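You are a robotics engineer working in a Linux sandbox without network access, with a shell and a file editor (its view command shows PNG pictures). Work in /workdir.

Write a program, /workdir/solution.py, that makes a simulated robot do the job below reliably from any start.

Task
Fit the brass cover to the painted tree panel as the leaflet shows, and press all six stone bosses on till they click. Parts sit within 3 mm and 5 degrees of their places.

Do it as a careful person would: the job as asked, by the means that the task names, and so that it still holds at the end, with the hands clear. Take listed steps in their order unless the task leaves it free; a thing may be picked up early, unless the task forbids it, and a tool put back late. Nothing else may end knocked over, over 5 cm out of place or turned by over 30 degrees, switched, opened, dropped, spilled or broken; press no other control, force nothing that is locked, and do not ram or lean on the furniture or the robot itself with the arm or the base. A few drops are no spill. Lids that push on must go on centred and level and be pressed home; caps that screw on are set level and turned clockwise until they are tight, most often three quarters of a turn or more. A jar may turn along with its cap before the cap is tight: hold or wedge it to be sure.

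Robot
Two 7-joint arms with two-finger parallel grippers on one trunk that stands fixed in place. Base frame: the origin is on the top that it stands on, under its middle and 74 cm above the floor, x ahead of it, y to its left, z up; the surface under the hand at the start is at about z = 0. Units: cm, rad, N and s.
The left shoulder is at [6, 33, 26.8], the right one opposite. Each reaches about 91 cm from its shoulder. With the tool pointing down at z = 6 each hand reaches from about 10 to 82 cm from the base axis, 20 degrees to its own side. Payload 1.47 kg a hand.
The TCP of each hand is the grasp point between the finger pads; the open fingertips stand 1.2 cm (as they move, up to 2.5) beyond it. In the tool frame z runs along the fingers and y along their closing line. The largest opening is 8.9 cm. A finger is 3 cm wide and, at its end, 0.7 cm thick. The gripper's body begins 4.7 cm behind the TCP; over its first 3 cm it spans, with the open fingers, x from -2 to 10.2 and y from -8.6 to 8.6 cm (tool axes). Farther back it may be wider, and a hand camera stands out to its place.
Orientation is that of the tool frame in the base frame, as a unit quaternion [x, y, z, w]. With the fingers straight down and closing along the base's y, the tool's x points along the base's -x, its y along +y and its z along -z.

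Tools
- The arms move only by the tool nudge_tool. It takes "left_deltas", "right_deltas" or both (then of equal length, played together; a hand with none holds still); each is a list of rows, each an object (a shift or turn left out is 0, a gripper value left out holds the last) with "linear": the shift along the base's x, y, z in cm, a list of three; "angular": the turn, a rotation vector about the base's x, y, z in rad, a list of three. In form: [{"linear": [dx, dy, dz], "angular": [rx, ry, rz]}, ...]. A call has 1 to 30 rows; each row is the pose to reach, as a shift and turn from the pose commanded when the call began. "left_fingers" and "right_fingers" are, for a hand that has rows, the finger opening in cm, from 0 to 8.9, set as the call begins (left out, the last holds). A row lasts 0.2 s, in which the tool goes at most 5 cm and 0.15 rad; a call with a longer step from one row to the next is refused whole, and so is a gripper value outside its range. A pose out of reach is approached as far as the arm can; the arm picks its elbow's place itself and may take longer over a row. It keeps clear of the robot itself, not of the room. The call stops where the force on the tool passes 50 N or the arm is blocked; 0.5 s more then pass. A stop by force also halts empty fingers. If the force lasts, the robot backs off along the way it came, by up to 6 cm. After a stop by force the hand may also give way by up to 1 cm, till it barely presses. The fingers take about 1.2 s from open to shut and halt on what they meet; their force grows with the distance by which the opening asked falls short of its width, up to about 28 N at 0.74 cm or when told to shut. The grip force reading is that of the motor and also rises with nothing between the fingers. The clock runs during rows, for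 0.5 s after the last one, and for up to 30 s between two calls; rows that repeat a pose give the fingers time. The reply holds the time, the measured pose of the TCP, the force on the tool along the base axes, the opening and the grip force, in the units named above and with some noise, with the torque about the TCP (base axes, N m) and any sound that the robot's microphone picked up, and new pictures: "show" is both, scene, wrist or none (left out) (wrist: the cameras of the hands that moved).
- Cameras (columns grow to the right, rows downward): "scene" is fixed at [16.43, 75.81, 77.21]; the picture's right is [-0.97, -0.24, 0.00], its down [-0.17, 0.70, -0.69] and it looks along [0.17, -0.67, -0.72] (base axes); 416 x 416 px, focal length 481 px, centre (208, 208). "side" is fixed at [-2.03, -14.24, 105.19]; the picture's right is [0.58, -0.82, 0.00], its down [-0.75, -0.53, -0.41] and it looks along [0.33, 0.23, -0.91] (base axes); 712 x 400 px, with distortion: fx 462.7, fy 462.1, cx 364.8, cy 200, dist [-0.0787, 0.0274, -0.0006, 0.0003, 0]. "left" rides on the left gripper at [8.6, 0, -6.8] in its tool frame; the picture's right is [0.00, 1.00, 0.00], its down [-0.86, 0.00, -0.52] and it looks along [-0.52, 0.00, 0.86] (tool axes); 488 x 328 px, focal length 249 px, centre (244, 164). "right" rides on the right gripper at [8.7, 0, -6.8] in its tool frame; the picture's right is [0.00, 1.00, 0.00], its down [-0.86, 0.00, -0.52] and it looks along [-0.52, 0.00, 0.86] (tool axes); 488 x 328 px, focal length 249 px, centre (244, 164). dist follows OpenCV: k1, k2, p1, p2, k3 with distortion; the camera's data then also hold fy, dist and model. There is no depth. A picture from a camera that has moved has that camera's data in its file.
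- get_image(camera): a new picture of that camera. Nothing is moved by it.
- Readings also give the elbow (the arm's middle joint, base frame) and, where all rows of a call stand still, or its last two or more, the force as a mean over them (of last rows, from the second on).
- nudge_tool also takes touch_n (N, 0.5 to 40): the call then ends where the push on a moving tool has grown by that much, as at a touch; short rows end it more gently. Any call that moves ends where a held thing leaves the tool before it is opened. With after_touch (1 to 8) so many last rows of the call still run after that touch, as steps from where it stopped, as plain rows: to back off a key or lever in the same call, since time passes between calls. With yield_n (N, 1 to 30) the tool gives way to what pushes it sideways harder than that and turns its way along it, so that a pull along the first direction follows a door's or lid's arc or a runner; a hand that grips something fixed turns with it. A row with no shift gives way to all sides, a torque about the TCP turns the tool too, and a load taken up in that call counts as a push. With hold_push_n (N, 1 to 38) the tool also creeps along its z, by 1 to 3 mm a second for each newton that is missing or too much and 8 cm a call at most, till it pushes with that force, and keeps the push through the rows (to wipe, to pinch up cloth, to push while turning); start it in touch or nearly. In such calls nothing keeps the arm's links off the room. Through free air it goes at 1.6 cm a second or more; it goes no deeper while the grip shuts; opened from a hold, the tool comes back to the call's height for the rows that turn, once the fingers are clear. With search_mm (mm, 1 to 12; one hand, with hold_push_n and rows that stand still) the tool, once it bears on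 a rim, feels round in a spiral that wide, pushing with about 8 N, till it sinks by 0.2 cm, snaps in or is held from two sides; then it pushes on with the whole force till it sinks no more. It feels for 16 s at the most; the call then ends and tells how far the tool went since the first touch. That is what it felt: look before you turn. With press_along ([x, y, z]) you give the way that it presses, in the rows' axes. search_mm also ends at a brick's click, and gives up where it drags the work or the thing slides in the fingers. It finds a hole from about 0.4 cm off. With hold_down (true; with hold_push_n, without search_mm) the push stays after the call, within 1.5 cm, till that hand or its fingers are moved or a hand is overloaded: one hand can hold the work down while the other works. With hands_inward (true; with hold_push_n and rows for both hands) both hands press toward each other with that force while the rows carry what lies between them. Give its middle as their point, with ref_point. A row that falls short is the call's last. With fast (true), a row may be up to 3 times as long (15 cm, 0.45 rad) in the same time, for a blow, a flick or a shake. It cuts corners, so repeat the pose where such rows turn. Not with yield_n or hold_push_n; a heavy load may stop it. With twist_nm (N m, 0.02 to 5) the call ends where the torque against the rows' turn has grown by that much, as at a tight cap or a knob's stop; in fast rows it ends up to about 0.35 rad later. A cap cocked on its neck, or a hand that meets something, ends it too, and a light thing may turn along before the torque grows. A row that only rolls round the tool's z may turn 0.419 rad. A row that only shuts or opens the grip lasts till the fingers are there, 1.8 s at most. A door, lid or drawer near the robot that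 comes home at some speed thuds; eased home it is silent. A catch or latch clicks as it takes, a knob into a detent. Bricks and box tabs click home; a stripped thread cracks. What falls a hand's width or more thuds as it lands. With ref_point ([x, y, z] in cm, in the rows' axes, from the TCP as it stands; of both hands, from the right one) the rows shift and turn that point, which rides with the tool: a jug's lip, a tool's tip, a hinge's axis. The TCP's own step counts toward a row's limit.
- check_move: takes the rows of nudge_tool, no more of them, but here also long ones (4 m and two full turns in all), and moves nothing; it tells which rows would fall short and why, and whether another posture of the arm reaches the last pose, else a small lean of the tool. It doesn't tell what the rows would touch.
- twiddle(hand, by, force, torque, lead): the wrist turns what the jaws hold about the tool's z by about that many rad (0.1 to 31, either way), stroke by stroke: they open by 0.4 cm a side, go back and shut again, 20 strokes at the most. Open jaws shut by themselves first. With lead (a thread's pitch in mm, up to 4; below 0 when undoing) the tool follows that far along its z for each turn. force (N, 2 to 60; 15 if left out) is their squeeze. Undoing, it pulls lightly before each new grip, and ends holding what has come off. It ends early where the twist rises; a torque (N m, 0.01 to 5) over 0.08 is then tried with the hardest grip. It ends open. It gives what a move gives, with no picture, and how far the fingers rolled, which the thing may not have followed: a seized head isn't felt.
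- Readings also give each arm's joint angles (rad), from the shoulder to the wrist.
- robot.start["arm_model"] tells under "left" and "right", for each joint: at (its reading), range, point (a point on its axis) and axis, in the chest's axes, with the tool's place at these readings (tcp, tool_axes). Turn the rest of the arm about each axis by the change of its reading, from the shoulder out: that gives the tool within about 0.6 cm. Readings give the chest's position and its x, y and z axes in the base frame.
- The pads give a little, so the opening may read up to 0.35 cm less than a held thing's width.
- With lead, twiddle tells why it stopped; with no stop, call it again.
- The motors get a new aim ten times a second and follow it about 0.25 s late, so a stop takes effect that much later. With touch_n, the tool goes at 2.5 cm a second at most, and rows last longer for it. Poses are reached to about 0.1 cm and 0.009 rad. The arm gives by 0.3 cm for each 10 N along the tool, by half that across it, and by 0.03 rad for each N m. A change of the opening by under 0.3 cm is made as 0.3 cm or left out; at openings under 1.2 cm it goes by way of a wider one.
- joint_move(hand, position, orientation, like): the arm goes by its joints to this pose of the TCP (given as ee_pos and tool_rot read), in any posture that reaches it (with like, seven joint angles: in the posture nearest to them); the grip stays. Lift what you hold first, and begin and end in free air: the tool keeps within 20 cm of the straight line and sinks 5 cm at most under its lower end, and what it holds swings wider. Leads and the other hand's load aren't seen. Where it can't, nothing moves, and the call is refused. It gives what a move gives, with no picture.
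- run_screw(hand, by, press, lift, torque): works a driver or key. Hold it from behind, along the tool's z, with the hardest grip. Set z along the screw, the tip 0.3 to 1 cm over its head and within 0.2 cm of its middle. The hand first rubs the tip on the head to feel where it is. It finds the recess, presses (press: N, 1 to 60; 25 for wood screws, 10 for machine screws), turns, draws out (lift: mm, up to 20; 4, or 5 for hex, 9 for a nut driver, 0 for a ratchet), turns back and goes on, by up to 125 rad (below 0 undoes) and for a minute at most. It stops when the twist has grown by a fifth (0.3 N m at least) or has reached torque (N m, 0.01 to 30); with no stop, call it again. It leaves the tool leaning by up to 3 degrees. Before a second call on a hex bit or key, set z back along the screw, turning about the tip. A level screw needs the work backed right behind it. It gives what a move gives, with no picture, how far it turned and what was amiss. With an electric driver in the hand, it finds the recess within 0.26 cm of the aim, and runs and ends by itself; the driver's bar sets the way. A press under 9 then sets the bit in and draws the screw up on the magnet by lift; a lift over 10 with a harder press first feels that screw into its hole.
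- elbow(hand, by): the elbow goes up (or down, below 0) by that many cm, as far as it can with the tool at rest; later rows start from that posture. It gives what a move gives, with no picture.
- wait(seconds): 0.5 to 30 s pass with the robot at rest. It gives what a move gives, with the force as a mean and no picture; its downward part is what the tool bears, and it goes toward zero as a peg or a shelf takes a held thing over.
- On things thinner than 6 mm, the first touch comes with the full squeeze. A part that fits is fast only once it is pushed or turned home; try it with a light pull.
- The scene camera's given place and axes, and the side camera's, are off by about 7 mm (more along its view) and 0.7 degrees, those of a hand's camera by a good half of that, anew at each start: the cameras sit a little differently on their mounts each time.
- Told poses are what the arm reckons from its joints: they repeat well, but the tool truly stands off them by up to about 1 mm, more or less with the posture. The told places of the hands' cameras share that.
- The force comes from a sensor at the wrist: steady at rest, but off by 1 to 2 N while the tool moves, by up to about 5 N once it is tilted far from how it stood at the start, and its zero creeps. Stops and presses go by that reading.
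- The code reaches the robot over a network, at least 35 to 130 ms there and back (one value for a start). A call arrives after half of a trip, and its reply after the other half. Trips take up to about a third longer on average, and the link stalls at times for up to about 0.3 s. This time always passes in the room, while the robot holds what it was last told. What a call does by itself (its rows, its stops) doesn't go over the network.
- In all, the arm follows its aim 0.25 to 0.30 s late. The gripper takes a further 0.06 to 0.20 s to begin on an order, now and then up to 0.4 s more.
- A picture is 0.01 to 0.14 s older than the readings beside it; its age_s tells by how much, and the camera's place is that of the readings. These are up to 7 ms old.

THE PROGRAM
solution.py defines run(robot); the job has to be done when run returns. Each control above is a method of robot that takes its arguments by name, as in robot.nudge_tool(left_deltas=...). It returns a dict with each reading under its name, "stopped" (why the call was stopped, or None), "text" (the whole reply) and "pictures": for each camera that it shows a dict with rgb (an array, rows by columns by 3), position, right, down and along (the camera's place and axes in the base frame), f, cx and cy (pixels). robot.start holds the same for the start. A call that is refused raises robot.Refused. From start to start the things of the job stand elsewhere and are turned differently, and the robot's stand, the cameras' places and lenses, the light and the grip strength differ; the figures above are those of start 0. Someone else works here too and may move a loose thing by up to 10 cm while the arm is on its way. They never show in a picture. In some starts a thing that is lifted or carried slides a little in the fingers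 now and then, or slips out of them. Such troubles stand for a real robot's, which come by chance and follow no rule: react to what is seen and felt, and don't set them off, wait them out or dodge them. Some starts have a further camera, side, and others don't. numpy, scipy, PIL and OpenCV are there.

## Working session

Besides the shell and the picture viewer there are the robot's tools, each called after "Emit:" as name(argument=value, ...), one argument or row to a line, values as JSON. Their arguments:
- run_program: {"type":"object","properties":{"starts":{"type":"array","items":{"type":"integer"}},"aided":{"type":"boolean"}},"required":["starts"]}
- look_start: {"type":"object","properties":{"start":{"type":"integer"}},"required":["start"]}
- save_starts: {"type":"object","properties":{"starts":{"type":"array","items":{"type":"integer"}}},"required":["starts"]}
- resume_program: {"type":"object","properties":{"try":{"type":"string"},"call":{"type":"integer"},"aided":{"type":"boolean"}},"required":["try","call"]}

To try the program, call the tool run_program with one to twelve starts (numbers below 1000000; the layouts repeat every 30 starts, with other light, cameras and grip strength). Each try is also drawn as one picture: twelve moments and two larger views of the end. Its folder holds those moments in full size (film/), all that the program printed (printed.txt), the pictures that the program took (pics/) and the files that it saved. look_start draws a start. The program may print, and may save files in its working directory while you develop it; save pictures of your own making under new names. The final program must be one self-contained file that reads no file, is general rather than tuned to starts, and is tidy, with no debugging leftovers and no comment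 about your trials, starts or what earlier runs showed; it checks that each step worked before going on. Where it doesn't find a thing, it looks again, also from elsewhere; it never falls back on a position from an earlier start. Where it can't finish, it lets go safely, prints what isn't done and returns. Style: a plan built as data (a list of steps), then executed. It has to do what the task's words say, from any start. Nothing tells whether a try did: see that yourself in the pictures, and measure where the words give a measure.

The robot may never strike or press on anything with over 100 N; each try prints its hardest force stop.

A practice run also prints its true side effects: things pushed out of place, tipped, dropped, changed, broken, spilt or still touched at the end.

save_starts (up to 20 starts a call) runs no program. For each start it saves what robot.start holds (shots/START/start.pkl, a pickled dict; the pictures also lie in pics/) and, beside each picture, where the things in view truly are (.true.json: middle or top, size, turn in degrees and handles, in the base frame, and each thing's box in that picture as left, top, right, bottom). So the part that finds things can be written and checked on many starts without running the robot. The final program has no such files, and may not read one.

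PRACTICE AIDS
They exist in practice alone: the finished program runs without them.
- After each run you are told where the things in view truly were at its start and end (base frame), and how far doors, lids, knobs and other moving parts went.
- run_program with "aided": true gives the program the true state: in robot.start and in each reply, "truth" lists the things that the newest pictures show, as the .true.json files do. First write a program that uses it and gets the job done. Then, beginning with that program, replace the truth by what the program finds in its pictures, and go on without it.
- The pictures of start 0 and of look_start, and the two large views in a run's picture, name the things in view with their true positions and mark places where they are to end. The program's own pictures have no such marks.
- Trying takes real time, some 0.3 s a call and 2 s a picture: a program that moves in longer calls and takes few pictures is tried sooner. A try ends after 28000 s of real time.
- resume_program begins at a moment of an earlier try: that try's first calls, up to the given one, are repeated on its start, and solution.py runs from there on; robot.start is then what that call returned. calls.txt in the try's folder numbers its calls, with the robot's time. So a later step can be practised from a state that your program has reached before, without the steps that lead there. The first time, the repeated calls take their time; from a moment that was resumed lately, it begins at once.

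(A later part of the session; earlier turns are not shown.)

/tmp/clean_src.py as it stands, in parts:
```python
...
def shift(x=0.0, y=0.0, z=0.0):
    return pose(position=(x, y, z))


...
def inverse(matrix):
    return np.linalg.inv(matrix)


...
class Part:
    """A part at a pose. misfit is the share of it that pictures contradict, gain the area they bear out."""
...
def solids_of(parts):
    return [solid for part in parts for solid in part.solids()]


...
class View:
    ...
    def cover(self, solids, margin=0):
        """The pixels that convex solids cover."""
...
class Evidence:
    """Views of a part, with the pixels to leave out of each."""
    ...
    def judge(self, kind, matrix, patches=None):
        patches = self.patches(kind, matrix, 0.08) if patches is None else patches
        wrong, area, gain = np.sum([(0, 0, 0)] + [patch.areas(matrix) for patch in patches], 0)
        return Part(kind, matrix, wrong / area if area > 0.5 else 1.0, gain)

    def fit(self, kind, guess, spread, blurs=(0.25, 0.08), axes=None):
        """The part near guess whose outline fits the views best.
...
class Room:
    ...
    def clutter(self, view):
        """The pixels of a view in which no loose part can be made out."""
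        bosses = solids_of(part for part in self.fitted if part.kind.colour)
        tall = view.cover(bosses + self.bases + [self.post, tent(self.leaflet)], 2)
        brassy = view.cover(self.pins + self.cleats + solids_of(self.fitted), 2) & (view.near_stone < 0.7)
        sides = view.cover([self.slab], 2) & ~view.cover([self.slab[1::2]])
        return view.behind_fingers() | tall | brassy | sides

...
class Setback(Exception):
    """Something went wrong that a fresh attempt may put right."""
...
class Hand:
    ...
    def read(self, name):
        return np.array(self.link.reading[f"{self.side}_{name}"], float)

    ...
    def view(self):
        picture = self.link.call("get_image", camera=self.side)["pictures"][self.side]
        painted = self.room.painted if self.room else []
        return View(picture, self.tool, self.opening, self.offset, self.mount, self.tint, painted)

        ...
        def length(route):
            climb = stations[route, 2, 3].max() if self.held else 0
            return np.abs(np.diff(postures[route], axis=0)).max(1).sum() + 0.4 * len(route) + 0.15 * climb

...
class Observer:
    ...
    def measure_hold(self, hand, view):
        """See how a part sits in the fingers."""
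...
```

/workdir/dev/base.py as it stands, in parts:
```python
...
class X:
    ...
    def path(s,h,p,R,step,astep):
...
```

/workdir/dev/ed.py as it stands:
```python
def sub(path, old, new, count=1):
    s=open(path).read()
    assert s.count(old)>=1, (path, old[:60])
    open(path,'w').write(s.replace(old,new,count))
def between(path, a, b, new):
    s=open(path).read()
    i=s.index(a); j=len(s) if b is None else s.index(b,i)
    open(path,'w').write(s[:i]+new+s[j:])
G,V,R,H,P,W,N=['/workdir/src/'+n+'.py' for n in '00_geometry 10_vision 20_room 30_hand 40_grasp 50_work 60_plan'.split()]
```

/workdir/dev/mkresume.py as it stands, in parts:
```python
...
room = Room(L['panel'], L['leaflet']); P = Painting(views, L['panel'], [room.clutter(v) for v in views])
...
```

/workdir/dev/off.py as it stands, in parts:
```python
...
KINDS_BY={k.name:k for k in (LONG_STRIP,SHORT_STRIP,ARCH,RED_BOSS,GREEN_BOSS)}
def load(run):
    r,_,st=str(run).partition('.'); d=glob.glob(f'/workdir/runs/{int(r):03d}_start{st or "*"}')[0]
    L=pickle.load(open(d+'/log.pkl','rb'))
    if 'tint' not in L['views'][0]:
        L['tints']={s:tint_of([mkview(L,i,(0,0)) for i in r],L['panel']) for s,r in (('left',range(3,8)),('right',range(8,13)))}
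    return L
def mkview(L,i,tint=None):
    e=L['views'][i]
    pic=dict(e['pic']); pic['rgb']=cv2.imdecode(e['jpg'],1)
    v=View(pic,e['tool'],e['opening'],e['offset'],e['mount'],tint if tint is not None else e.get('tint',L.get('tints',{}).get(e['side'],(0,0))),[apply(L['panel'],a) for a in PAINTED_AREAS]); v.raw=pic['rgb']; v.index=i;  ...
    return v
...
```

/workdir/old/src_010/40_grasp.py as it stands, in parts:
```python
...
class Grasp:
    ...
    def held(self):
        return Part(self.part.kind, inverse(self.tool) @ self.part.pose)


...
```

```bash
cd /workdir && cat src/00_geometry.py src/40_grasp.py
```

```text
"""Fit the brass cover to the painted tree panel and press the six stone bosses on.

Each hand calibrates its camera on the panel's edges. Parts are found by laying their
outlines over the hand cameras' pictures. A part that lies tipped or awkwardly is first
set down flat on the board; an upturned one changes hands on the way, and a hemmed-in one
is drawn out. Lengths are in cm, forces in N, poses are 4 x 4 matrices.
"""
import contextlib
import functools
import itertools
from dataclasses import dataclass
from typing import Callable

import cv2
import numpy as np
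from scipy.ndimage import map_coordinates
from scipy.optimize import least_squares, linprog
from scipy.spatial.transform import Rotation


# ---------------------------------------------------------------- poses and shapes

X, Y, Z = np.eye(3)


def pose(rotation=np.eye(3), position=(0, 0, 0)):
    matrix = np.eye(4)
    matrix[:3, :3], matrix[:3, 3] = rotation, position
    return matrix


def shift(x=0.0, y=0.0, z=0.0):
    return pose(position=(x, y, z))


def turn(axis, degrees):
    return pose(Rotation.from_rotvec(unit(axis) * np.radians(degrees)).as_matrix())


def twist(vector):
    """The small motion given by three shifts and a rotation vector."""
    return pose(Rotation.from_rotvec(vector[3:]).as_matrix(), vector[:3])


def placed(matrix, position):
    return pose(matrix[:3, :3], position)


def inverse(matrix):
    return np.linalg.inv(matrix)


def apply(matrix, points):
    """Points moved by one pose, or by each of a stack of poses."""
    return np.asarray(points) @ np.swapaxes(matrix[..., :3, :3], -1, -2) + matrix[..., None, :3, 3]


def unit(vector):
    return np.asarray(vector, float) / np.linalg.norm(vector)


def wrap(angle):
    return (angle + np.pi) % (2 * np.pi) - np.pi


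def angle_between(a, b):
    return np.degrees(np.arccos(np.clip(unit(a) @ unit(b), -1, 1)))


def tilt_of(matrix):
    return angle_between(matrix[:3, 2], Z)


def distance(a, b):
    return np.linalg.norm(a[:3, 3] - b[:3, 3])


def rotation_between(a, b):
    """The rotation vector, in base axes, that turns pose a into pose b."""
    return Rotation.from_matrix(b[:3, :3] @ a[:3, :3].T).as_rotvec()


def righted(matrix):
    """The pose turned upright about its own origin, by the shortest way."""
    axis = np.cross(matrix[:3, 2], Z)
    axis = axis if np.linalg.norm(axis) > 1e-6 else matrix[:3, 1]
    return placed(turn(axis, tilt_of(matrix)) @ matrix, matrix[:3, 3])


def heading_of(matrix):
    return np.degrees(np.arctan2(matrix[1, 0], matrix[0, 0]))


def levelled(matrix):
    """The level pose with the same origin and heading."""
    return placed(turn(Z, heading_of(matrix)), matrix[:3, 3])


def first(option):
    return option[0]


def ramp(values, low, high):
    return np.clip((values - low) / (high - low), 0, 1)


def box(xs, ys, zs):
    return np.array(list(itertools.product(xs, ys, zs)), float)


def ring(radius, z, x=0.0, y=0.0, count=24):
    angles = np.linspace(0, 2 * np.pi, count, endpoint=False)
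    return np.column_stack([x + radius * np.cos(angles), y + radius * np.sin(angles), np.full(count, z)])


def drum(radius, zs, x=0.0, y=0.0):
    return np.vstack([ring(radius, z, x, y) for z in zs])


def lattice(xs, ys, zs, pitch):
    """Points that fill a box."""
    return box(*(np.linspace(a, b, int(np.ceil(abs(b - a) / pitch)) + 1) for a, b in (xs, ys, zs)))


# ---------------------------------------------------------------- the kit

BOARD_TOP, BLUE_TOP, PANEL_TOP, PIN_TOP = 1.2, 3.5, 3.6, 5.7
BOARD_HALF, PANEL_HALF = (15.0, 40.0), (10.1, 8.1)
CORNER_PINS = [(8.9, 6.9), (8.9, -6.9), (-8.9, 6.9), (-8.9, -6.9)]
ARCH_PINS = [(1.8, 3.6), (1.8, -3.6)]
PAINTED_AREAS = [box(xs, (-half, half), (PANEL_TOP,)) for xs, half in (((-8, -4.5), 5.7), ((-4.5, 3.5), 2.8))]
PLATE = 1.2
COLLAR = 1.3
LEAFLET_HALF_WIDTH, LEAFLET_DEPTH, LEAFLET_HEIGHT = 21.0, 19.3, 26.5


@dataclass(eq=False)
class Kind:
    """A kind of part: convex brass pieces about its origin, with z up as it is fitted."""
    name: str
    form: str
    pieces: list
    half_length: float
    area: float
    stone: np.ndarray = None
    colour: str = None

    def __post_init__(self):
        self.solids = self.pieces + ([] if self.stone is None else [self.stone])
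        self.vertices = self.points = np.vstack(self.solids)
        if self.form == "strip":
            self.points = np.vstack([lattice(*zip(piece.min(0), piece.max(0)), 0.6) for piece in self.pieces])
        self.underside = -self.vertices[:, 2].min()
        self.balance_point = 1.9 * X * (self.form == "arch")


def strip(name, half, laps):
    across = (-1.2, 1.2)
    body = box((2.4 - half, half - 2.4), across, (-PLATE / 2, PLATE / 2))
    return Kind(name, "strip", [body, box((-half, half), across, laps)], half, 4.8 * half)


def arch():
    faces = (-PLATE / 2, PLATE / 2)
    angles = np.radians(np.linspace(-76, 76, 10))
    band = [np.array([(r * np.cos(a), r * np.sin(a), z) for a in ends for r in (2.87, 4.38) for z in faces])
            for ends in zip(angles, angles[1:])]
    return Kind("brass arch", "arch", band + [drum(1.1, faces, y=y) for _, y in ARCH_PINS], 4.7, 21)


def boss(colour, radius):
    collar = np.vstack([drum(radius, (-COLLAR / 2, COLLAR / 2 - 0.12)), ring(radius - 0.12, COLLAR / 2)])
    dome = np.vstack([ring(0.7 * radius * np.cos(a), COLLAR / 2 + 0.6 * np.sin(a))
                      for a in np.radians([0, 25, 50, 75])])
    return Kind(colour + " stone boss", "boss", [collar], radius, np.pi * radius ** 2, dome, colour)


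LONG_STRIP = strip("long brass strip", 10.1, (-PLATE / 2, 0))
SHORT_STRIP = strip("short brass strip", 8.1, (0, PLATE / 2))
ARCH = arch()
RED_BOSS, GREEN_BOSS = boss("red", 1.15), boss("green", 0.95)
KINDS = [LONG_STRIP, SHORT_STRIP, ARCH, RED_BOSS, GREEN_BOSS]
PEARL_ANGLES = np.radians(np.linspace(-67, 67, 9))
PEARLS = [drum(0.3, (PLATE / 2, PLATE / 2 + 0.2), 3.6 * np.cos(a), 3.6 * np.sin(a)) for a in PEARL_ANGLES]
BORE = ring(0.31, -COLLAR / 2)


@dataclass(eq=False)
class Part:
    """A part at a pose. misfit is the share of it that pictures contradict, gain the area they bear out."""
    kind: Kind
    pose: np.ndarray
    misfit: float = 0.0
    gain: float = 0.0

    def solids(self):
        return [apply(self.pose, solid) for solid in self.kind.solids]


def solids_of(parts):
    return [solid for part in parts for solid in part.solids()]


# ---------------------------------------------------------------- the gripper

DOWN = pose(np.diag([-1.0, 1.0, -1.0]))
WIDE_OPEN = 8.9
LET_GO = 0.8
CAMERA_PLACE = (8.65, 0, -6.8)


def fingertip(opening):
    """How far the fingertips stand beyond the TCP."""
    return np.interp(opening, [0, 1.5, 2.2, 3, 4, 6, 8.9], [2.45, 2.55, 2.54, 2.49, 2.42, 2.12, 1.22])


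def finger_shape(opening):
    """The extents of one fingertip and its finger, and the corners of its knuckle's outer edge."""
    tip, half = fingertip(opening), opening / 2
    bend = [np.interp(opening, [0, 2.4, 4.2, 8.9], values) for values in ([5.2, 6.4, 7.1, 8.7], [-4, -4.4, -4.7, -6.7])]
    extents = [((-1.5, 1.5), (half, half + 0.7), (tip - 1.1, tip)),
               ((-1.5, 1.5), (half, half + 1.3), (tip - 4.3, tip - 1.1))]
    return extents, np.array([(0, half + 1.6, tip - 4), (0, *bend), (0, 5.2, -10)])


def finger_solids(opening):
    """Both fingers with their knuckles, generously drawn, in the tool frame."""
    (tip, finger), edge = finger_shape(opening)
    outline = np.vstack([edge[:2] + 0.4 * Z, (0, opening / 2, edge[0, 2]), (0, 0.5, -4.7), edge[1] - 2 * Z])
    solids = [box(*tip), box(*finger), np.vstack([outline + 1.8 * X, outline - 1.8 * X])]
    return solids + [solid * (1, -1, 1) for solid in solids]


@functools.lru_cache
def gripper_points(opening):
    """Points on the fingers, the gripper's body and the camera, in the tool frame."""
    (tip, finger), edge = finger_shape(opening)
    knuckle = np.linspace(edge[:-1], edge[1:], 6).reshape(-1, 3)
    side = np.vstack([lattice(*tip, 0.55), lattice(*finger, 1.1), knuckle + 0.8 * X, knuckle - 0.8 * X])
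    body = [lattice((-2.6, 3.7), (-5.2, 5.2), (-9, -4.6), 2.2), lattice((3.7, 11), (-3, 3), (-10, -4.7), 2.7),
            lattice((-5.8, -2.6), (-1.8, 1.8), (-12.2, -8), 2.2)]
    return np.vstack([side, side * (1, -1, 1)] + body + [ring(4.8, z, count=12) for z in (-12, -16, -20)])


# ---------------------------------------------------------------- choosing grasps and places

BITE = 0.3
FINGER_GAPS = (1.8, 1.0, 0.6)
CARRY_HEIGHT = 8.0
STAND_OFF = 9.0


@dataclass(eq=False)
class Grasp:
    """How a hand takes a part: the tool's pose, the part in the tool frame, its width and the opening on the way in."""
    hand: Hand
    part: Part
    tool: np.ndarray
    held: Part
    width: float
    opening: float
    cost: float


def hovering(tools, height):
    """Poses that much higher, and drawn back the more they lean."""
    above = tools.copy()
    above[..., :3, 3] += height * (Z - tools[..., :3, 2] * (0.6, 0.6, 0))
    return above


def is_level(part):
    return tilt_of(part.pose) < 0.5


def is_upturned(held):
    """Whether a strip or the arch is held by its underside."""
    return held.kind.form != "boss" and held.pose[2, 2] > 0.3


def pinches(part):
    """Ways to pinch a part: its widths, each with the places as (point, closing line, cost) in the part's frame."""
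    kind, up = part.kind, part.pose[2, :3]
    if kind.form == "strip":
        line, width = (Y, 2.4) if abs(up[2]) > 0.7 else (Z, PLATE)
        return [(width, [(along * X, sense * line, 0.15 * abs(along))
                         for along in (0, 1.8, -1.8, 3.5, -3.5, 5.5, -5.5) for sense in (1, -1)])]
    if kind.form == "arch":
        radials = [(turn(Z, angle)[:3, 0], abs(angle) / 10) for angle in range(-45, 46, 15)]
        band = [(3.45 * radial, sense * radial, cost) for radial, cost in radials for sense in (1, -1)]
        eyes = [(y * Y - 0.5 * X, sense * Y, 12) for _, y in ARCH_PINS for sense in (1, -1)]
        return [(1.85, band), (2.2, eyes)]
    across = np.cross(Z, up) if np.hypot(*up[:2]) > 0.01 else X
    lines = [turn(Z, angle)[:3, :3] @ unit(across) for angle in range(0, 360, 15)]
    sides = [(np.zeros(3), line, 10 * abs(line @ up)) for line in lines if abs(line @ up) < 0.45]
    ends = [(0.3 * Z, sense * Z, 4) for sense in (1, -1)]
    return [(2 * kind.half_length, sides)] + [(COLLAR + 0.6, ends)] * bool(abs(up[2]) < 0.2)


def pinch_frame(point, line):
    """The frame at a point whose y is a closing line and whose z points as far down as it can."""
    down = unit(line * line[2] - Z)
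    return pose(np.column_stack([np.cross(line, down), line, down]), point)


def grasps_of(part, hand, leans, spots):
    """The hand's feasible grasps, with the tool at such leans (pitch, roll) and the pinch at such spots of the pads.

    Pads that come down rolled turn the part along with them as they close.
    """
    for width, places in pinches(part):
        options = []
        for (point, line, cost), (pitch, roll), (aside, bite) in itertools.product(places, leans, spots):
            frame = pinch_frame(apply(part.pose, [point])[0], part.pose[:3, :3] @ line)
            pads = turn(Y, pitch) @ shift(-aside, 0, bite - fingertip(width))
            cost += abs(pitch) / 40 + abs(roll) / 4
            cost += abs(aside) * min(part.kind.half_length, 4) + 4 * max(BITE - bite, 0)
            options.append((frame @ turn(X, roll) @ pads, Part(part.kind, inverse(frame @ pads) @ part.pose), cost))
        tools, openings = np.array([tool for tool, _, _ in options]), [width + gap for gap in FINGER_GAPS]
        ratings = np.array([hand.rate(tools, opening) + extra for opening, extra in zip(openings, (0, 1.5, 4))])
        ratings += 2.5 * (not hand.is_nearer_to(part.pose[:3, 3]))
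        usable = np.isfinite(ratings).any(0)
        ratings[:, usable] += 0.1 * hand.rate(hovering(tools[usable], CARRY_HEIGHT), openings[0])
        for (tool, held, cost), rating in zip(options, ratings.T):
            if np.isfinite(rating.min()):
                yield Grasp(hand, part, tool, held, width, openings[rating.argmin()], cost + rating.min())


def seating(hand, held, width, seat):
    """The best pose of the tool for putting what it holds on its seat, and that pose's cost."""
    yaws = {"strip": (0, 180), "arch": (0,), "boss": range(0, 360, 15)}[held.kind.form]
    tools = np.array([seat @ turn(Z, yaw) @ inverse(held.pose) for yaw in yaws])
    costs = hand.rate(tools, width + LET_GO)
    return tools[costs.argmin()], costs.min()


def grasp_for_fitting(part, hands, seat):
    """The best grasp from straight above with which a level part can go on its seat, or None."""
    def total(grasp):
        held = grasp.held
        end_in_sight = part.kind.form != "strip" or 6 < held.pose[0, 3] + part.kind.half_length < 8.5
        return grasp.cost + 4 * (not end_in_sight) + 0.6 * seating(grasp.hand, held, grasp.width, seat)[1]

    spots = [(0, BITE)] + ([(0.7, BITE), (-0.7, BITE)] if part.kind.form == "boss" else [])
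    options = []
    for hand in hands if is_level(part) else []:
        grasps = sorted(grasps_of(part, hand, [(0, 0)], spots), key=lambda grasp: grasp.cost)
        options += [(total(grasp), grasp) for grasp in grasps[:3 if part.kind.form == "boss" else 14]]
    cost, grasp = min(options, key=first, default=(np.inf, None))
    return grasp if np.isfinite(cost) else None


def rounds_left(kind, matrix):
    """How many more times a part let go in this attitude has to be taken up and turned, with a risk added."""
    tilt = tilt_of(matrix)
    if kind.form == "boss":
        return tilt / 100 if tilt <= 30 else 1 + abs(tilt - 85) / 200 if 65 <= tilt <= 110 else 2.5
    if tilt < 3:
        return 0
    rolled = kind.form == "strip" and abs(matrix[2, 0]) < 0.05 and 35 < tilt <= 52
    return 0.3 + tilt / 200 if rolled else np.inf


def releases(held, width):
    """Poses of the tool, best first, for setting what it holds down at the origin, each with a cost."""
    upright = righted(DOWN @ held.pose) @ inverse(held.pose)
    orientations = [upright] + [DOWN @ turn(Y, pitch) for pitch in range(-20, 66, 5)]
    if held.kind.form == "strip":
        orientations += [turn(X, roll) @ DOWN for roll in (40, -40, 45, -45)]
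    options = []
    for orientation in orientations:
        tool = placed(orientation, -orientation[:3, :3] @ held.pose[:3, 3])
        part_low = apply(tool @ held.pose, held.kind.vertices)[:, 2].min()
        fall = max(0, part_low + 0.22 - apply(tool, gripper_points(width + LET_GO))[:, 2].min())
        cost = 20 * rounds_left(held.kind, tool @ held.pose) + 6 * fall + (180 - tilt_of(tool)) / 40
        if fall < 0.7 and np.isfinite(cost):
            options.append((cost, shift(z=fall - part_low) @ tool))
    return sorted(options, key=first)


def free_place(hand, held, width, near):
    """Where on the board or the table to set down what a hand holds: the tool's pose and a cost."""
    room = hand.room
    spots = GRID[::6, ::6][room.on_table[::6, ::6] & ~room.on_panel[::6, ::6]]
    spots[:, 2] = look_up(room.ground, spots)
    margin = 2.5 if held.kind.form == "boss" else 1.0
    highest, lowest = grown(room.heights[0], margin), -grown(-np.where(room.on_table, room.ground, -1), margin)
    spots = spots[look_up(highest, spots) - look_up(lowest, spots) < 0.1]
    reaches = np.array([np.linalg.norm(spots[:, :2] - shoulder, axis=1) for shoulder in SHOULDERS.values()])
    remote = (np.linalg.norm(spots - near, axis=1) / 12 + np.maximum(np.abs(reaches - 45) - 13, 0).sum(0) / 6
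              + 2 * (spots[:, 2] == 0) + 2 * (look_up(grown(room.tall, 9), spots) > 0))
    best = (None, np.inf)
    for cost, release in releases(held, width)[:4]:
        tools, costs = [], []
        for yaw in range(0, 360, 20):
            points = apply(turn(Z, yaw) @ release @ held.pose, held.kind.points[::3]) + spots[:, None]
            level = look_up(highest, points).max(1) - look_up(lowest, points).min(1) < 0.1
            for k in np.flatnonzero(level)[np.argsort(remote[level])][:30:4]:
                tools.append(shift(*spots[k]) @ turn(Z, yaw) @ release)
                costs.append(cost + remote[k])
        if tools and cost < best[1]:
            costs = np.array(costs) + hand.rate(np.array(tools), width + LET_GO)
            best = min(best, (tools[costs.argmin()], costs.min()), key=lambda option: option[1])
    return best


def meeting(giver, held, width):
    """The other hand's grasp, or None, on an upturned part whose top is held out to it, and a cost."""
    facing = turn(X, 90 if giver.side == "left" else -90)
    poses = np.array([shift(*spot) @ turn(Z, yaw) @ facing @ turn(Z, roll) for roll in range(0, 360, 90)
                      for spot in box((30, 38), (-6, 0, 6), (20, 26)) for yaw in (0, 30, -30)])
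    giving = giver.rate(poses @ inverse(held.pose), width + LET_GO)
    taker, taken = giver.other, apply(inverse(held.pose), [fingertip(width) * Z])[0]
    best = (None, np.inf)
    for span, places in pinches(Part(held.kind, np.eye(4))):
        for point, line, cost in (place for place in places if np.linalg.norm(place[0] - taken) > 5):
            grip, opening = pinch_frame(point, line) @ shift(z=BITE - fingertip(span)), span + FINGER_GAPS[0]
            costs = cost + giving + sum(taker.rate(poses @ grip @ shift(z=-back), opening) for back in (0, STAND_OFF))
            if costs.min() < best[1]:
                part, hold = Part(held.kind, poses[costs.argmin()]), Part(held.kind, inverse(grip))
                best = (Grasp(taker, part, part.pose @ grip, hold, span, opening, cost), costs.min())
    return best


def grasp_for_turning(part, hands):
    """The best grasp with which a part can be set down nearer to upright and in the open, or None."""
    def outcome(held, width):
        return 40 if is_upturned(held) else min([cost for cost, _ in releases(held, width)], default=np.inf)

    spots = [(0, BITE), (0, 0.6), (0, 0.1)] + [(aside, bite) for aside in (-1.0, 1.0) for bite in (0.1, 0.3, 0.5)]
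    leans = [(pitch, 0) for pitch in (0, -10, -20, 10, 20, 35, 50, 60)]
    if part.kind.form == "strip":
        spots += [(0, -0.1)]
        leans += [(pitch, roll) for pitch in (0, 20) for roll in (6, -6, 12, -12)]
    ranked, outcomes = [], {}
    for hand in hands:
        for grasp in grasps_of(part, hand, leans, spots):
            key = tuple(np.round(np.r_[grasp.held.pose[:3, 2:].ravel(), abs(grasp.held.pose[0, 0])], 1))
            if key not in outcomes:
                outcomes[key] = outcome(grasp.held, grasp.width)
            ranked.append((grasp.cost + outcomes[key], grasp))
    for cost, grasp in sorted(ranked, key=first)[:8]:
        hold = (grasp.hand, grasp.held, grasp.width)
        _, further = meeting(*hold) if is_upturned(grasp.held) else free_place(*hold, part.pose[:3, 3])
        if np.isfinite(cost + further):
            return grasp
    return None


def way_to_drag(part, hands):
    """A cost, a hand, its pose with the shut fingertips on a hemmed-in part, and the shift toward the open."""
    room, points = hands[0].room, apply(part.pose, part.kind.points)
    floor = (room.heights[0] < points[:, 2].min() + 0.5) & room.on_table
    space = np.minimum(cv2.distanceTransform(floor.astype(np.uint8), cv2.DIST_L2, 3) * CELL, 4)
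    move = max(ring(4, 0), key=lambda end: look_up(space, points + np.linspace(0, end, 5)[:, None]).mean())
    _, places = pinches(part)[0]
    tools, awkward, options = [], [], []
    for (point, _, cost), lead, yaw, pitch in itertools.product(places[::2], (0, 0.5), range(0, 360, 30), (0, 25, 50)):
        top = apply(part.pose, [point])[0] + PLATE / 2 * Z + lead * unit(move)
        tools.append(shift(*top) @ turn(Z, yaw) @ DOWN @ turn(Y, pitch) @ shift(1.5 * (pitch > 0), 0, -fingertip(0)))
        awkward.append(3 * cost + 2.5 * lead + pitch / 20)
    for hand in hands:
        costs = hand.rate(shift(z=0.3) @ tools, 0) + hand.rate(shift(*move) @ tools, 0) + awkward
        options.append((costs.min(), hand, tools[costs.argmin()], move))
    return min(options, key=first)
```

```bash
cd /workdir && cp -r src old/src_026 && cat > /tmp/a.py <<'E'
exec(open('dev/off.py').read())
import os,re
for d in sorted(glob.glob('runs/026_*')+glob.glob('runs/024_*')+glob.glob('runs/019_*')):
    if not os.path.exists(d+'/log.pkl'): continue
    L=pickle.load(open(d+'/log.pkl','rb'))
    out=[]
    for f in L['fits']:
        if f['how']!='fit' or 'strip' not in f['kind']: continue
        i=f['views'][0]
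        if not L['views'][i]['held']: continue
        v=mkview(L,i); kind=KINDS_BY[f['kind']]
        ig=np.unpackbits(f['ignored'][0])[:v.shape[0]*v.shape[1]].reshape(v.shape)>0
        ev=Evidence([v],[ig])
        base=ev.judge(kind,f['pose'])
        t=time.time()
        c=[(s,ev.judge(kind,f['guess']@shift(s))) for s in np.arange(-9,9.1,1.0)]
        s,b=max(c,key=lambda o:o[1].gain)
        out.append('%d:%+.0f/%.1f/%.2f'%(i,s,b.gain-base.gain,b.misfit))
    print(d[5:],' '.join(out), '%.2fs'%(time.time()-t))
E
python3 /tmp/a.py
```

```text
019_start1 32:+0/-1.0/0.01 38:+1/-0.1/0.06 42:+0/-0.8/0.01 0.02s
019_start19 34:+0/-0.4/0.01 40:+0/-0.5/0.02 44:+0/-0.1/0.01 50:+0/-1.1/0.04 56:+0/-1.0/0.04 0.02s
019_start2 34:+0/-0.4/0.02 40:-1/-0.1/0.07 44:+0/-0.8/0.03 50:+0/-0.4/0.01 56:+0/-0.4/0.01 0.02s
019_start20 33:+0/-0.4/0.02 39:+0/-0.7/0.03 45:+0/-0.0/0.00 51:+0/-0.1/0.00 0.02s
019_start21 33:+0/-0.5/0.02 39:+6/3.5/0.09 43:+0/-0.3/0.02 49:+0/-0.1/0.02 55:+0/-0.0/0.02 77:+0/-0.1/0.02 0.02s
019_start23 34:+0/-0.6/0.01 61:+0/-0.7/0.01 67:+0/-0.1/0.00 73:+0/-0.2/0.00 0.02s
019_start24 33:+0/-1.3/0.02 39:+0/-0.8/0.01 45:+0/-0.2/0.00 51:+3/6.3/0.09 55:+0/-0.1/0.03 0.02s
019_start26 34:+0/-0.2/0.00 40:+0/-0.6/0.01 46:+0/-0.3/0.01 52:+0/-0.3/0.02 0.02s
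024_start1 33:+0/-0.4/0.01 56:+0/-0.2/0.01 62:+1/-0.0/0.06 66:+0/-0.9/0.01 110:+0/-0.8/0.01 116:+0/-0.1/0.03 158:+0/0.1/0.00 164:-4/6.4/0.10 189:+0/-0.1/0.00 232:+0/-0.2/0.02 236:+0/-0.2/0.00 0.02s
024_start17 55:+0/-0.3/0.00 80:+7/4.8/0.14 84:+0/-0.3/0.00 90:+0/0.0/0.01 115:+0/-0.7/0.01 121:+0/-0.1/0.02 146:-3/9.1/0.06 152:-3/3.7/0.11 158:+0/-0.8/0.01 183:+0/-0.4/0.03 187:+0/-0.6/0.03 0.02s
024_start18 33:+0/-0.3/0.02 57:+1/1.7/0.02 61:+0/-0.6/0.02 67:+0/-0.5/0.02 111:+0/-0.4/0.02 117:+0/-0.0/0.02 141:-5/4.3/0.17 145:+0/-0.5/0.01 151:+0/-0.1/0.01 176:+0/-0.5/0.02 180:+0/-0.4/0.02 0.02s
024_start3 33:+0/-0.9/0.03 58:+0/-0.3/0.03 64:+0/-0.3/0.02 89:+0/-1.3/0.02 93:+0/-0.2/0.02 99:+0/-0.3/0.00 123:+0/-0.1/0.02 129:+4/9.8/0.03 133:+0/-0.2/0.00 158:-2/2.5/0.12 162:+0/-0.8/0.03 0.02s
024_start6 34:+0/-0.2/0.02 58:+1/-0.8/0.05 62:+1/0.2/0.04 66:+0/-0.3/0.02 72:+0/-0.5/0.01 76:+0/-0.5/0.00 99:+0/-0.3/0.02 103:+0/-0.5/0.02 109:+0/-0.5/0.00 132:+0/-0.4/0.01 136:+0/0.0/0.00 0.02s
024_start8 34:+0/-1.0/0.02 59:+0/-0.8/0.02 65:+0/-0.5/0.02 88:-1/3.1/0.05 92:+0/-1.0/0.03 98:+0/-0.1/0.00 123:+0/-0.5/0.01 129:+0/-1.1/0.02 177:+0/-0.1/0.01 181:+0/-0.5/0.03 0.02s
026_start57 33:-7/38.1/0.01 59:+1/2.3/0.09 63:+0/-0.7/0.03 69:+0/-0.6/0.11 73:+0/-0.3/0.02 79:+0/-0.0/0.02 85:+0/-0.6/0.01 89:+0/-0.3/0.00 0.02s
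026_start600 33:+0/-0.8/0.03 39:+0/-0.9/0.03 45:+0/-0.5/0.02 51:+0/-1.1/0.01 0.02s
026_start602 34:+0/-0.3/0.01 61:+0/-0.1/0.01 83:+0/0.0/0.00 89:+0/-0.4/0.01 95:+0/-0.0/0.01 0.02s
026_start603 34:+0/-0.8/0.01 40:+0/-0.6/0.01 46:+0/0.0/0.00 52:+4/10.1/0.04 56:+0/0.0/0.01 0.02s
026_start604 34:+0/-2.0/0.05 40:+0/-1.7/0.05 46:+0/-0.1/0.02 52:+0/0.1/0.02 0.02s
026_start605 34:+0/-1.5/0.04 40:+0/-1.7/0.04 46:+0/-0.6/0.02 52:+0/-0.4/0.02 0.02s
026_start606 33:+0/-0.9/0.02 39:+0/-0.9/0.02 43:+0/-0.2/0.00 49:+0/-1.0/0.03 55:+0/-0.3/0.01 59:+0/-0.1/0.00 0.02s
026_start607 33:+0/-0.5/0.01 39:+0/-0.4/0.04 45:+0/-0.2/0.01 51:+0/-0.5/0.01 0.02s
```

```bash
cd /workdir && python3 - <<'E'
exec(open('dev/ed.py').read())
between(W,'    def measure_hold(self, hand, view):','    def shows_in_place','''    def measure_hold(self, hand, view):
        """See how a part sits in the fingers. A strip that is not where it was taken is sought along its length."""
        kind, expected = hand.held.kind, hand.tool @ hand.held.pose
        evidence = Evidence([view], [self.room.clutter(view) | view.cover(solids_of(self.sighted), 4)])
        spread = (0.5, 0.5, 0.03, 0.003, 0.003, 0.05 * (kind.form != "boss"))
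        part = evidence.fit(kind, expected, spread)
        if part.misfit > 0.2 and kind.form == "strip":
            rough = max((evidence.judge(kind, expected @ shift(slip)) for slip in range(-9, 10)), key=gain_of)
            part = evidence.fit(kind, rough.pose, spread)
        if part.misfit < 0.2:
            hand.held = Part(kind, inverse(hand.tool) @ part.pose)
        elif part.gain < -0.1 * kind.area:
            raise Setback(f"the {kind.name} does not show in the fingers as it was taken")

''')
E
cat dev/mkresume.py; cat build.sh; grep -n "" runs/026_start57/calls.txt | sed -n 78,84p
```

```text
"""python3 dev/mkresume.py RUN.START NTH_DROP STEPS -> dev/resume.py (./build.sh dev resume); prints the call number"""
exec(open('/workdir/dev/off.py').read())
import base64, zlib, re
key, nth, nsteps = sys.argv[1], int(sys.argv[2]), int(sys.argv[3])
r, st = key.split('.'); d = f'/workdir/runs/{int(r):03d}_start{st}'
L = load(key); lines = open(d + '/printed.txt').read().split('\n')
word = sys.argv[4] if len(sys.argv) > 4 else 'DROPPED'
k = [i for i, l in enumerate(lines) if l.startswith(word)][nth]
last = [l for l in lines[:k] if l.startswith('   .')][-1]; call, t = map(int, re.match(r'\s+\.(\d+) t(\d+)', last).groups())
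i = min(range(len(L['views'])), key=lambda i: abs(L['views'][i]['time'] - t))
e = L['views'][i]; hands = {v['side']: (v['mount'], v['offset'], v['tint']) for v in L['views'][:i + 15]}
first_cal = [j for j, v in enumerate(L['views']) if v['panel'] is not None][:5]
views = []
for j in first_cal:
    L['views'][j]['mount'] = hands['left'][0]; views.append(mkview(L, j))
room = Room(L['panel'], L['leaflet']); P = Painting(views, L['panel'], [room.clutter(v) for v in views])
s0 = pickle.load(open(f'/workdir/shots/{int(st) % 30}/start.pkl', 'rb'))
state = dict(panel=L['panel'], leaflet=L['leaflet'], now=e['panel'], places=e['places'], hands=hands, painting=(P.points, P.colours), model={k: s0[k] for k in ('arm_model', 'chest position', 'chest axes')})
open('/workdir/dev/resume.py', 'w').write(f'''
# ======== RESUME HARNESS ========
import base64 as _b64, zlib as _zl
_ST = _pk.loads(_zl.decompress(_b64.b64decode({base64.b64encode(zlib.compress(pickle.dumps(state)))!r})))
def _restore(self):
    self.set_room(_ST['panel'], _ST['leaflet']); self.room.panel = _ST['now']
    for n, p in _ST['places']:
        kind = [k for k in KINDS if k.name == n][0]; self.room.places.append((kind, p)); self.loose_counts[kind] -= 1
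    self.room.update()
    for h in self.hands: h.mount, h.offset, h.tint = _ST['hands'][h.side]
    self.painting = Painting.__new__(Painting); self.painting.points, self.painting.colours = _ST['painting']
_plain = build_plan
def build_plan():
    steps = _plain()[4:]
    k = [i for i, s in enumerate(steps) if s.action is Worker.put_on][len(_ST['places'])]
    return [Step('restore', _restore)] + steps[k:k + {nsteps}]
@_hook(Arm, '__init__')
def _(old, self, start, side):
    old(self, start if 'arm_model' in start else _ST['model'], side)
''')
print('try', d.split('/')[-1], 'call', call, 't', t, lines[k])
#!/bin/bash
cd /workdir
cat src/*.py > solution.py
if [ -n "$1" ]; then cat dev/debug.py >> solution.py; fi
if [ -n "$2" ]; then cat dev/$2.py >> solution.py; fi
python3 -m py_compile solution.py && wc -l solution.py
78:78 132.2 s nudge_tool
79:79 133.6 s nudge_tool
80:80 134.8 s nudge_tool
81:81 136.2 s nudge_tool
82:82 136.3 s get_image
83:83 138.7 s joint_move
84:84 141.0 s joint_move
```

```bash
cd /workdir && ./build.sh dev
```

```text
1945 solution.py
```

Emit:
run_program(
  starts=[57,608,609,612,613,614,616,617],
)

```text
start 57: the program ran to its end; ended at 994 s after 642 calls; force stops 0; side effects: none; picture: runs/027_start57/film.png
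truly, at the start (base frame, cm): long brass strip middle [37.9, 7.0, 1.8], turned 0.0 degrees; long brass strip middle [19.4, 13.2, 1.7], turned -173.0 degrees; short brass strip middle [51.3, -39.1, 1.7], turned 153.0 degrees; short brass strip middle [37.7, -40.3, 1.8], turned 69.0 degrees; brass arch middle [24.1, -26.3, 1.8], turned -144.0 degrees; red stone boss middle [48.7, -6.3, 2.2], turned 76.0 degrees; red stone boss middle [43.1, 22.3, 2.2], turned 176.0 degrees; red stone boss middle [19.6, 25.6, 1.4], turned -108.0 degrees; red stone boss middle [24.0, 3.2, 2.2], turned -40.0 degrees; green stone boss middle [22.7, 19.7, 2.2], turned -44.0 degrees; green stone boss middle [41.8, 28.5, 2.2], turned -62.0 degrees; painted tree panel middle [35.9, -10.0, 3.5], turned -90.0 degrees; brass cover leaflet middle [61.9, -10.0, 13.3], turned -90.0 degrees; brass cover work board middle [35.9, -10.0, 1.0], turned -90.0 degrees
truly, at the end (base frame, cm): long brass strip middle [35.9, -17.0, 4.2], turned -180.0 degrees; long brass strip middle [35.9, -3.1, 4.2], turned 0.0 degrees; short brass strip middle [27.0, -10.0, 4.2], turned -90.0 degrees; short brass strip middle [44.8, -10.0, 4.2], turned 90.0 degrees; brass arch middle [39.3, -10.0, 4.2], turned -91.0 degrees; red stone boss middle [44.8, -3.1, 5.8], turned -150.0 degrees; red stone boss middle [27.0, -3.1, 5.8], turned 115.0 degrees; red stone boss middle [27.0, -16.9, 5.8], turned 65.0 degrees; red stone boss middle [44.8, -16.9, 5.8], turned -11.0 degrees; green stone boss middle [37.7, -13.6, 5.8], turned -118.0 degrees; green stone boss middle [37.7, -6.4, 5.8], turned -122.0 degrees

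start 608: the program ran to its end; ended at 756 s after 509 calls; force stops 0; side effects: none; picture: runs/027_start608/film.png
truly, at the start (base frame, cm): long brass strip middle [37.9, 17.0, 1.8], turned 0.0 degrees; long brass strip middle [28.7, 23.2, 1.8], turned 5.0 degrees; short brass strip middle [48.1, -30.4, 1.8], turned 85.0 degrees; short brass strip middle [37.9, -18.7, 1.8], turned 111.0 degrees; brass arch middle [37.6, -33.7, 1.8], turned 156.0 degrees; red stone boss middle [48.9, 33.1, 2.2], turned -113.0 degrees; red stone boss middle [38.7, 29.3, 2.2], turned -54.0 degrees; red stone boss middle [50.5, 43.0, 1.0], turned -45.0 degrees; red stone boss middle [30.9, 38.8, 2.2], turned -172.0 degrees; green stone boss middle [42.0, 33.7, 2.2], turned -15.0 degrees; green stone boss middle [49.3, 27.2, 2.2], turned -10.0 degrees; painted tree panel middle [35.9, 0.0, 3.5], turned -90.0 degrees; brass cover work board middle [35.9, 0.0, 1.0], turned -90.0 degrees; brass cover leaflet middle [62.1, 0.0, 13.3], turned -90.0 degrees
truly, at the end (base frame, cm): long brass strip middle [35.8, -6.9, 4.2], turned 180.0 degrees; long brass strip middle [35.8, 7.0, 4.2], turned -180.0 degrees; short brass strip middle [44.8, 0.1, 4.2], turned -90.0 degrees; short brass strip middle [26.9, 0.1, 4.2], turned -90.0 degrees; brass arch middle [39.2, 0.1, 4.2], turned -91.0 degrees; red stone boss middle [26.9, 6.9, 5.8], turned -113.0 degrees; red stone boss middle [44.7, 7.0, 5.8], turned -98.0 degrees; red stone boss middle [26.9, -6.9, 5.8], turned -68.0 degrees; red stone boss middle [44.7, -6.8, 5.8], turned 130.0 degrees; green stone boss middle [37.6, 3.7, 5.8], turned -61.0 degrees; green stone boss middle [37.6, -3.5, 5.8], turned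 -55.0 degrees

start 609: the program ran to its end; ended at 928 s after 594 calls; force stops 0; side effects: none; picture: runs/027_start609/film.png
truly, at the start (base frame, cm): long brass strip middle [26.0, 13.9, 1.8], turned 21.0 degrees; long brass strip middle [21.3, -2.5, 1.8], turned 85.0 degrees; short brass strip middle [25.3, -33.5, 1.8], turned -176.0 degrees; short brass strip middle [43.2, -33.4, 1.8], turned 95.0 degrees; brass arch middle [24.2, -21.0, 1.8], turned -130.0 degrees; red stone boss middle [46.8, 23.1, 2.2], turned 107.0 degrees; red stone boss middle [40.0, 7.7, 2.2], turned -94.0 degrees; red stone boss middle [54.1, 31.0, 1.0], turned -135.0 degrees; red stone boss middle [42.2, 18.8, 2.2], turned 107.0 degrees; green stone boss middle [47.4, 18.9, 2.2], turned 0.0 degrees; green stone boss middle [21.1, 26.7, 2.2], turned 127.0 degrees; painted tree panel middle [35.9, -5.0, 3.5], turned -90.0 degrees; brass cover work board middle [35.9, -5.0, 1.0], turned -90.0 degrees; brass cover leaflet middle [61.9, -5.0, 13.3], turned -90.0 degrees
truly, at the end (base frame, cm): long brass strip middle [36.0, -11.8, 4.2], turned 180.0 degrees; long brass strip middle [36.0, 2.0, 4.2], turned 0.0 degrees; short brass strip middle [27.1, -4.8, 4.2], turned 90.0 degrees; short brass strip middle [44.9, -5.0, 4.2], turned -90.0 degrees; brass arch middle [39.4, -5.0, 4.2], turned -90.0 degrees; red stone boss middle [44.9, 2.0, 5.8], turned 152.0 degrees; red stone boss middle [44.8, -11.8, 5.8], turned -133.0 degrees; red stone boss middle [27.0, -11.8, 5.8], turned 138.0 degrees; red stone boss middle [27.1, 2.0, 5.8], turned 76.0 degrees; green stone boss middle [37.8, -8.5, 5.8], turned -69.0 degrees; green stone boss middle [37.8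, -1.3, 5.8], turned 156.0 degrees

start 612: the program ran to its end; ended at 790 s after 500 calls; force stops 0; side effects: none; picture: runs/027_start612/film.png
truly, at the start (base frame, cm): long brass strip middle [25.3, 35.7, 1.7], turned 93.0 degrees; long brass strip middle [32.9, 18.5, 1.8], turned 0.0 degrees; short brass strip middle [42.4, -33.9, 1.8], turned 88.0 degrees; short brass strip middle [33.5, -38.1, 1.8], turned 98.0 degrees; brass arch middle [21.1, -28.3, 1.8], turned -80.0 degrees; red stone boss middle [31.9, 33.9, 2.2], turned 70.0 degrees; red stone boss middle [43.8, 3.6, 2.2], turned 8.0 degrees; red stone boss middle [37.7, 30.8, 2.2], turned -28.0 degrees; red stone boss middle [11.2, 20.2, 1.2], turned 84.0 degrees; green stone boss middle [43.6, 24.5, 2.2], turned -11.0 degrees; green stone boss middle [18.8, 25.5, 2.2], turned 12.0 degrees; brass cover leaflet middle [56.9, -5.0, 13.3], turned -90.0 degrees; painted tree panel middle [30.9, -5.0, 3.5], turned -90.0 degrees; brass cover work board middle [30.9, -5.0, 1.0], turned -90.0 degrees
truly, at the end (base frame, cm): long brass strip middle [30.8, 1.9, 4.2], turned 180.0 degrees; long brass strip middle [30.8, -12.0, 4.2], turned 180.0 degrees; short brass strip middle [39.8, -5.0, 4.2], turned 90.0 degrees; short brass strip middle [21.9, -5.0, 4.2], turned -90.0 degrees; brass arch middle [34.2, -5.0, 4.2], turned -90.0 degrees; red stone boss middle [39.7, -11.9, 5.8], turned 10.0 degrees; red stone boss middle [21.9, 1.9, 5.8], turned 113.0 degrees; red stone boss middle [39.7, 1.9, 5.8], turned -69.0 degrees; red stone boss middle [21.9, -11.9, 5.8], turned -113.0 degrees; green stone boss middle [32.6, -8.6, 5.8], turned -57.0 degrees; green stone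 boss middle [32.6, -1.4, 5.8], turned -17.0 degrees

start 613: the program ran to its end; ended at 806 s after 548 calls; force stops 0; side effects: none; picture: runs/027_start613/film.png
truly, at the start (base frame, cm): long brass strip middle [36.2, 8.9, 1.8], turned 7.0 degrees; long brass strip middle [37.9, 18.5, 1.8], turned 0.0 degrees; short brass strip middle [52.1, -35.4, 1.6], turned 160.0 degrees; short brass strip middle [30.3, -32.8, 1.8], turned -41.0 degrees; brass arch middle [19.2, -18.2, 1.3], turned -89.0 degrees; red stone boss middle [47.7, 24.7, 2.2], turned 105.0 degrees; red stone boss middle [22.6, 23.9, 2.2], turned -162.0 degrees; red stone boss middle [28.8, 34.0, 2.2], turned 83.0 degrees; red stone boss middle [21.2, 30.1, 2.2], turned 64.0 degrees; green stone boss middle [18.5, 7.5, 0.9], turned -162.0 degrees; green stone boss middle [52.3, 32.0, 1.0], turned 145.0 degrees; painted tree panel middle [35.9, -5.0, 3.5], turned -90.0 degrees; brass cover work board middle [35.9, -5.0, 1.0], turned -90.0 degrees; brass cover leaflet middle [61.9, -5.0, 13.3], turned -90.0 degrees
truly, at the end (base frame, cm): long brass strip middle [35.9, -11.8, 4.2], turned 180.0 degrees; long brass strip middle [35.9, 2.0, 4.2], turned 180.0 degrees; short brass strip middle [27.0, -4.8, 4.2], turned -90.0 degrees; short brass strip middle [44.8, -4.9, 4.2], turned 90.0 degrees; brass arch middle [39.4, -4.9, 4.2], turned -91.0 degrees; red stone boss middle [44.8, 2.0, 5.8], turned 75.0 degrees; red stone boss middle [27.0, 2.0, 5.8], turned 120.0 degrees; red stone boss middle [44.8, -11.8, 5.8], turned 52.0 degrees; red stone boss middle [27.0, -11.8, 5.8], turned 3.0 degrees; green stone boss middle [37.7, -1.3, 5.8], turned 46.0 degrees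; green stone boss middle [37.7, -8.5, 5.8], turned 99.0 degrees

start 614: the program ran to its end; ended at 960 s after 638 calls; force stops 0; side effects: none; picture: runs/027_start614/film.png
truly, at the start (base frame, cm): long brass strip middle [37.9, 7.0, 1.8], turned 0.0 degrees; long brass strip middle [22.9, 18.1, 1.8], turned -6.0 degrees; short brass strip middle [46.9, -34.5, 1.8], turned -90.0 degrees; short brass strip middle [34.2, -39.3, 1.8], turned -171.0 degrees; brass arch middle [31.8, -27.7, 1.8], turned -18.0 degrees; red stone boss middle [50.1, 19.6, 2.2], turned -16.0 degrees; red stone boss middle [17.1, 29.4, 1.0], turned 31.0 degrees; red stone boss middle [37.0, 24.1, 2.2], turned 12.0 degrees; red stone boss middle [22.0, -8.8, 2.2], turned -88.0 degrees; green stone boss middle [25.6, 26.1, 2.2], turned 111.0 degrees; green stone boss middle [45.1, 31.8, 0.9], turned -151.0 degrees; brass cover leaflet middle [61.9, -10.0, 13.3], turned -90.0 degrees; painted tree panel middle [35.9, -10.0, 3.5], turned -90.0 degrees; brass cover work board middle [35.9, -10.0, 1.0], turned -90.0 degrees
truly, at the end (base frame, cm): long brass strip middle [35.9, -16.9, 4.2], turned -180.0 degrees; long brass strip middle [35.8, -3.1, 4.2], turned -180.0 degrees; short brass strip middle [44.8, -10.0, 4.2], turned 90.0 degrees; short brass strip middle [27.0, -10.1, 4.2], turned -90.0 degrees; brass arch middle [39.3, -9.9, 4.2], turned -90.0 degrees; red stone boss middle [44.7, -3.0, 5.8], turned -46.0 degrees; red stone boss middle [27.0, -16.9, 5.8], turned 29.0 degrees; red stone boss middle [44.8, -16.8, 5.8], turned -31.0 degrees; red stone boss middle [26.9, -3.1, 5.8], turned -148.0 degrees; green stone boss middle [37.7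, -13.6, 5.8], turned 52.0 degrees; green stone boss middle [37.6, -6.4, 5.8], turned -103.0 degrees

start 616: the program ran to its end; ended at 936 s after 590 calls; force stops 0; side effects: none; picture: runs/027_start616/film.png
truly, at the start (base frame, cm): long brass strip middle [21.5, 12.7, 1.8], turned -16.0 degrees; long brass strip middle [17.3, 24.2, 1.8], turned -169.0 degrees; short brass strip middle [41.9, -29.5, 1.8], turned -90.0 degrees; short brass strip middle [33.2, -34.6, 1.8], turned 75.0 degrees; brass arch middle [21.1, -27.2, 1.8], turned -135.0 degrees; red stone boss middle [42.2, 30.5, 2.2], turned -90.0 degrees; red stone boss middle [44.7, 40.0, 1.1], turned 158.0 degrees; red stone boss middle [18.1, 32.5, 2.2], turned -23.0 degrees; red stone boss middle [12.3, -2.2, 1.0], turned 47.0 degrees; green stone boss middle [41.2, 16.6, 2.2], turned 21.0 degrees; green stone boss middle [23.6, 33.5, 2.2], turned 35.0 degrees; brass cover leaflet middle [56.9, -5.0, 13.3], turned -90.0 degrees; painted tree panel middle [30.9, -5.0, 3.5], turned -90.0 degrees; brass cover work board middle [30.9, -5.0, 1.0], turned -90.0 degrees
truly, at the end (base frame, cm): long brass strip middle [31.0, -11.9, 4.2], turned -180.0 degrees; long brass strip middle [30.9, 2.0, 4.2], turned 0.0 degrees; short brass strip middle [39.9, -5.0, 4.2], turned -90.0 degrees; short brass strip middle [22.0, -4.9, 4.2], turned 90.0 degrees; brass arch middle [34.4, -4.9, 4.2], turned -91.0 degrees; red stone boss middle [39.8, 2.0, 5.8], turned -134.0 degrees; red stone boss middle [22.0, 2.0, 5.8], turned 92.0 degrees; red stone boss middle [39.8, -11.8, 5.8], turned 7.0 degrees; red stone boss middle [22.0, -11.8, 5.8], turned 75.0 degrees; green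 stone boss middle [32.7, -1.3, 5.8], turned 52.0 degrees; green stone boss middle [32.7, -8.5, 5.8], turned -39.0 degrees

start 617: the program ran to its end; ended at 886 s after 601 calls; force stops 0; side effects: none; picture: runs/027_start617/film.png
truly, at the start (base frame, cm): long brass strip middle [18.1, 16.8, 0.6], turned -97.0 degrees; long brass strip middle [37.9, 28.5, 1.8], turned 0.0 degrees; short brass strip middle [26.6, -6.0, 1.8], turned 3.0 degrees; short brass strip middle [37.4, -20.2, 1.8], turned -76.0 degrees; brass arch middle [22.7, -15.1, 1.8], turned -117.0 degrees; red stone boss middle [47.6, 33.7, 2.2], turned 114.0 degrees; red stone boss middle [43.6, 20.0, 2.2], turned 52.0 degrees; red stone boss middle [35.2, 46.3, 1.4], turned 159.0 degrees; red stone boss middle [29.7, 43.9, 2.2], turned 29.0 degrees; green stone boss middle [28.9, 22.9, 2.2], turned -180.0 degrees; green stone boss middle [23.4, 36.4, 2.2], turned 55.0 degrees; brass cover leaflet middle [61.9, 5.0, 13.3], turned -90.0 degrees; painted tree panel middle [35.9, 5.0, 3.5], turned -90.0 degrees; brass cover work board middle [35.9, 5.0, 1.0], turned -90.0 degrees
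truly, at the end (base frame, cm): long brass strip middle [36.0, 11.6, 4.2], turned 0.0 degrees; long brass strip middle [36.2, -2.2, 4.2], turned -179.0 degrees; short brass strip middle [27.2, 4.6, 4.2], turned -89.0 degrees; short brass strip middle [45.0, 4.8, 4.2], turned -89.0 degrees; brass arch middle [39.5, 4.7, 4.2], turned -89.0 degrees; red stone boss middle [27.1, 11.5, 5.8], turned 71.0 degrees; red stone boss middle [45.1, -2.1, 5.8], turned 68.0 degrees; red stone boss middle [27.3, -2.3, 5.8], turned -165.0 degrees; red stone boss middle [44.9, 11.7, 5.8], turned -45.0 degrees; green stone boss middle [37.9, 1.1, 5.8], turned 167.0 degrees; green stone boss middle [37.8, 8.3, 5.8], turned 26.0 degrees
```

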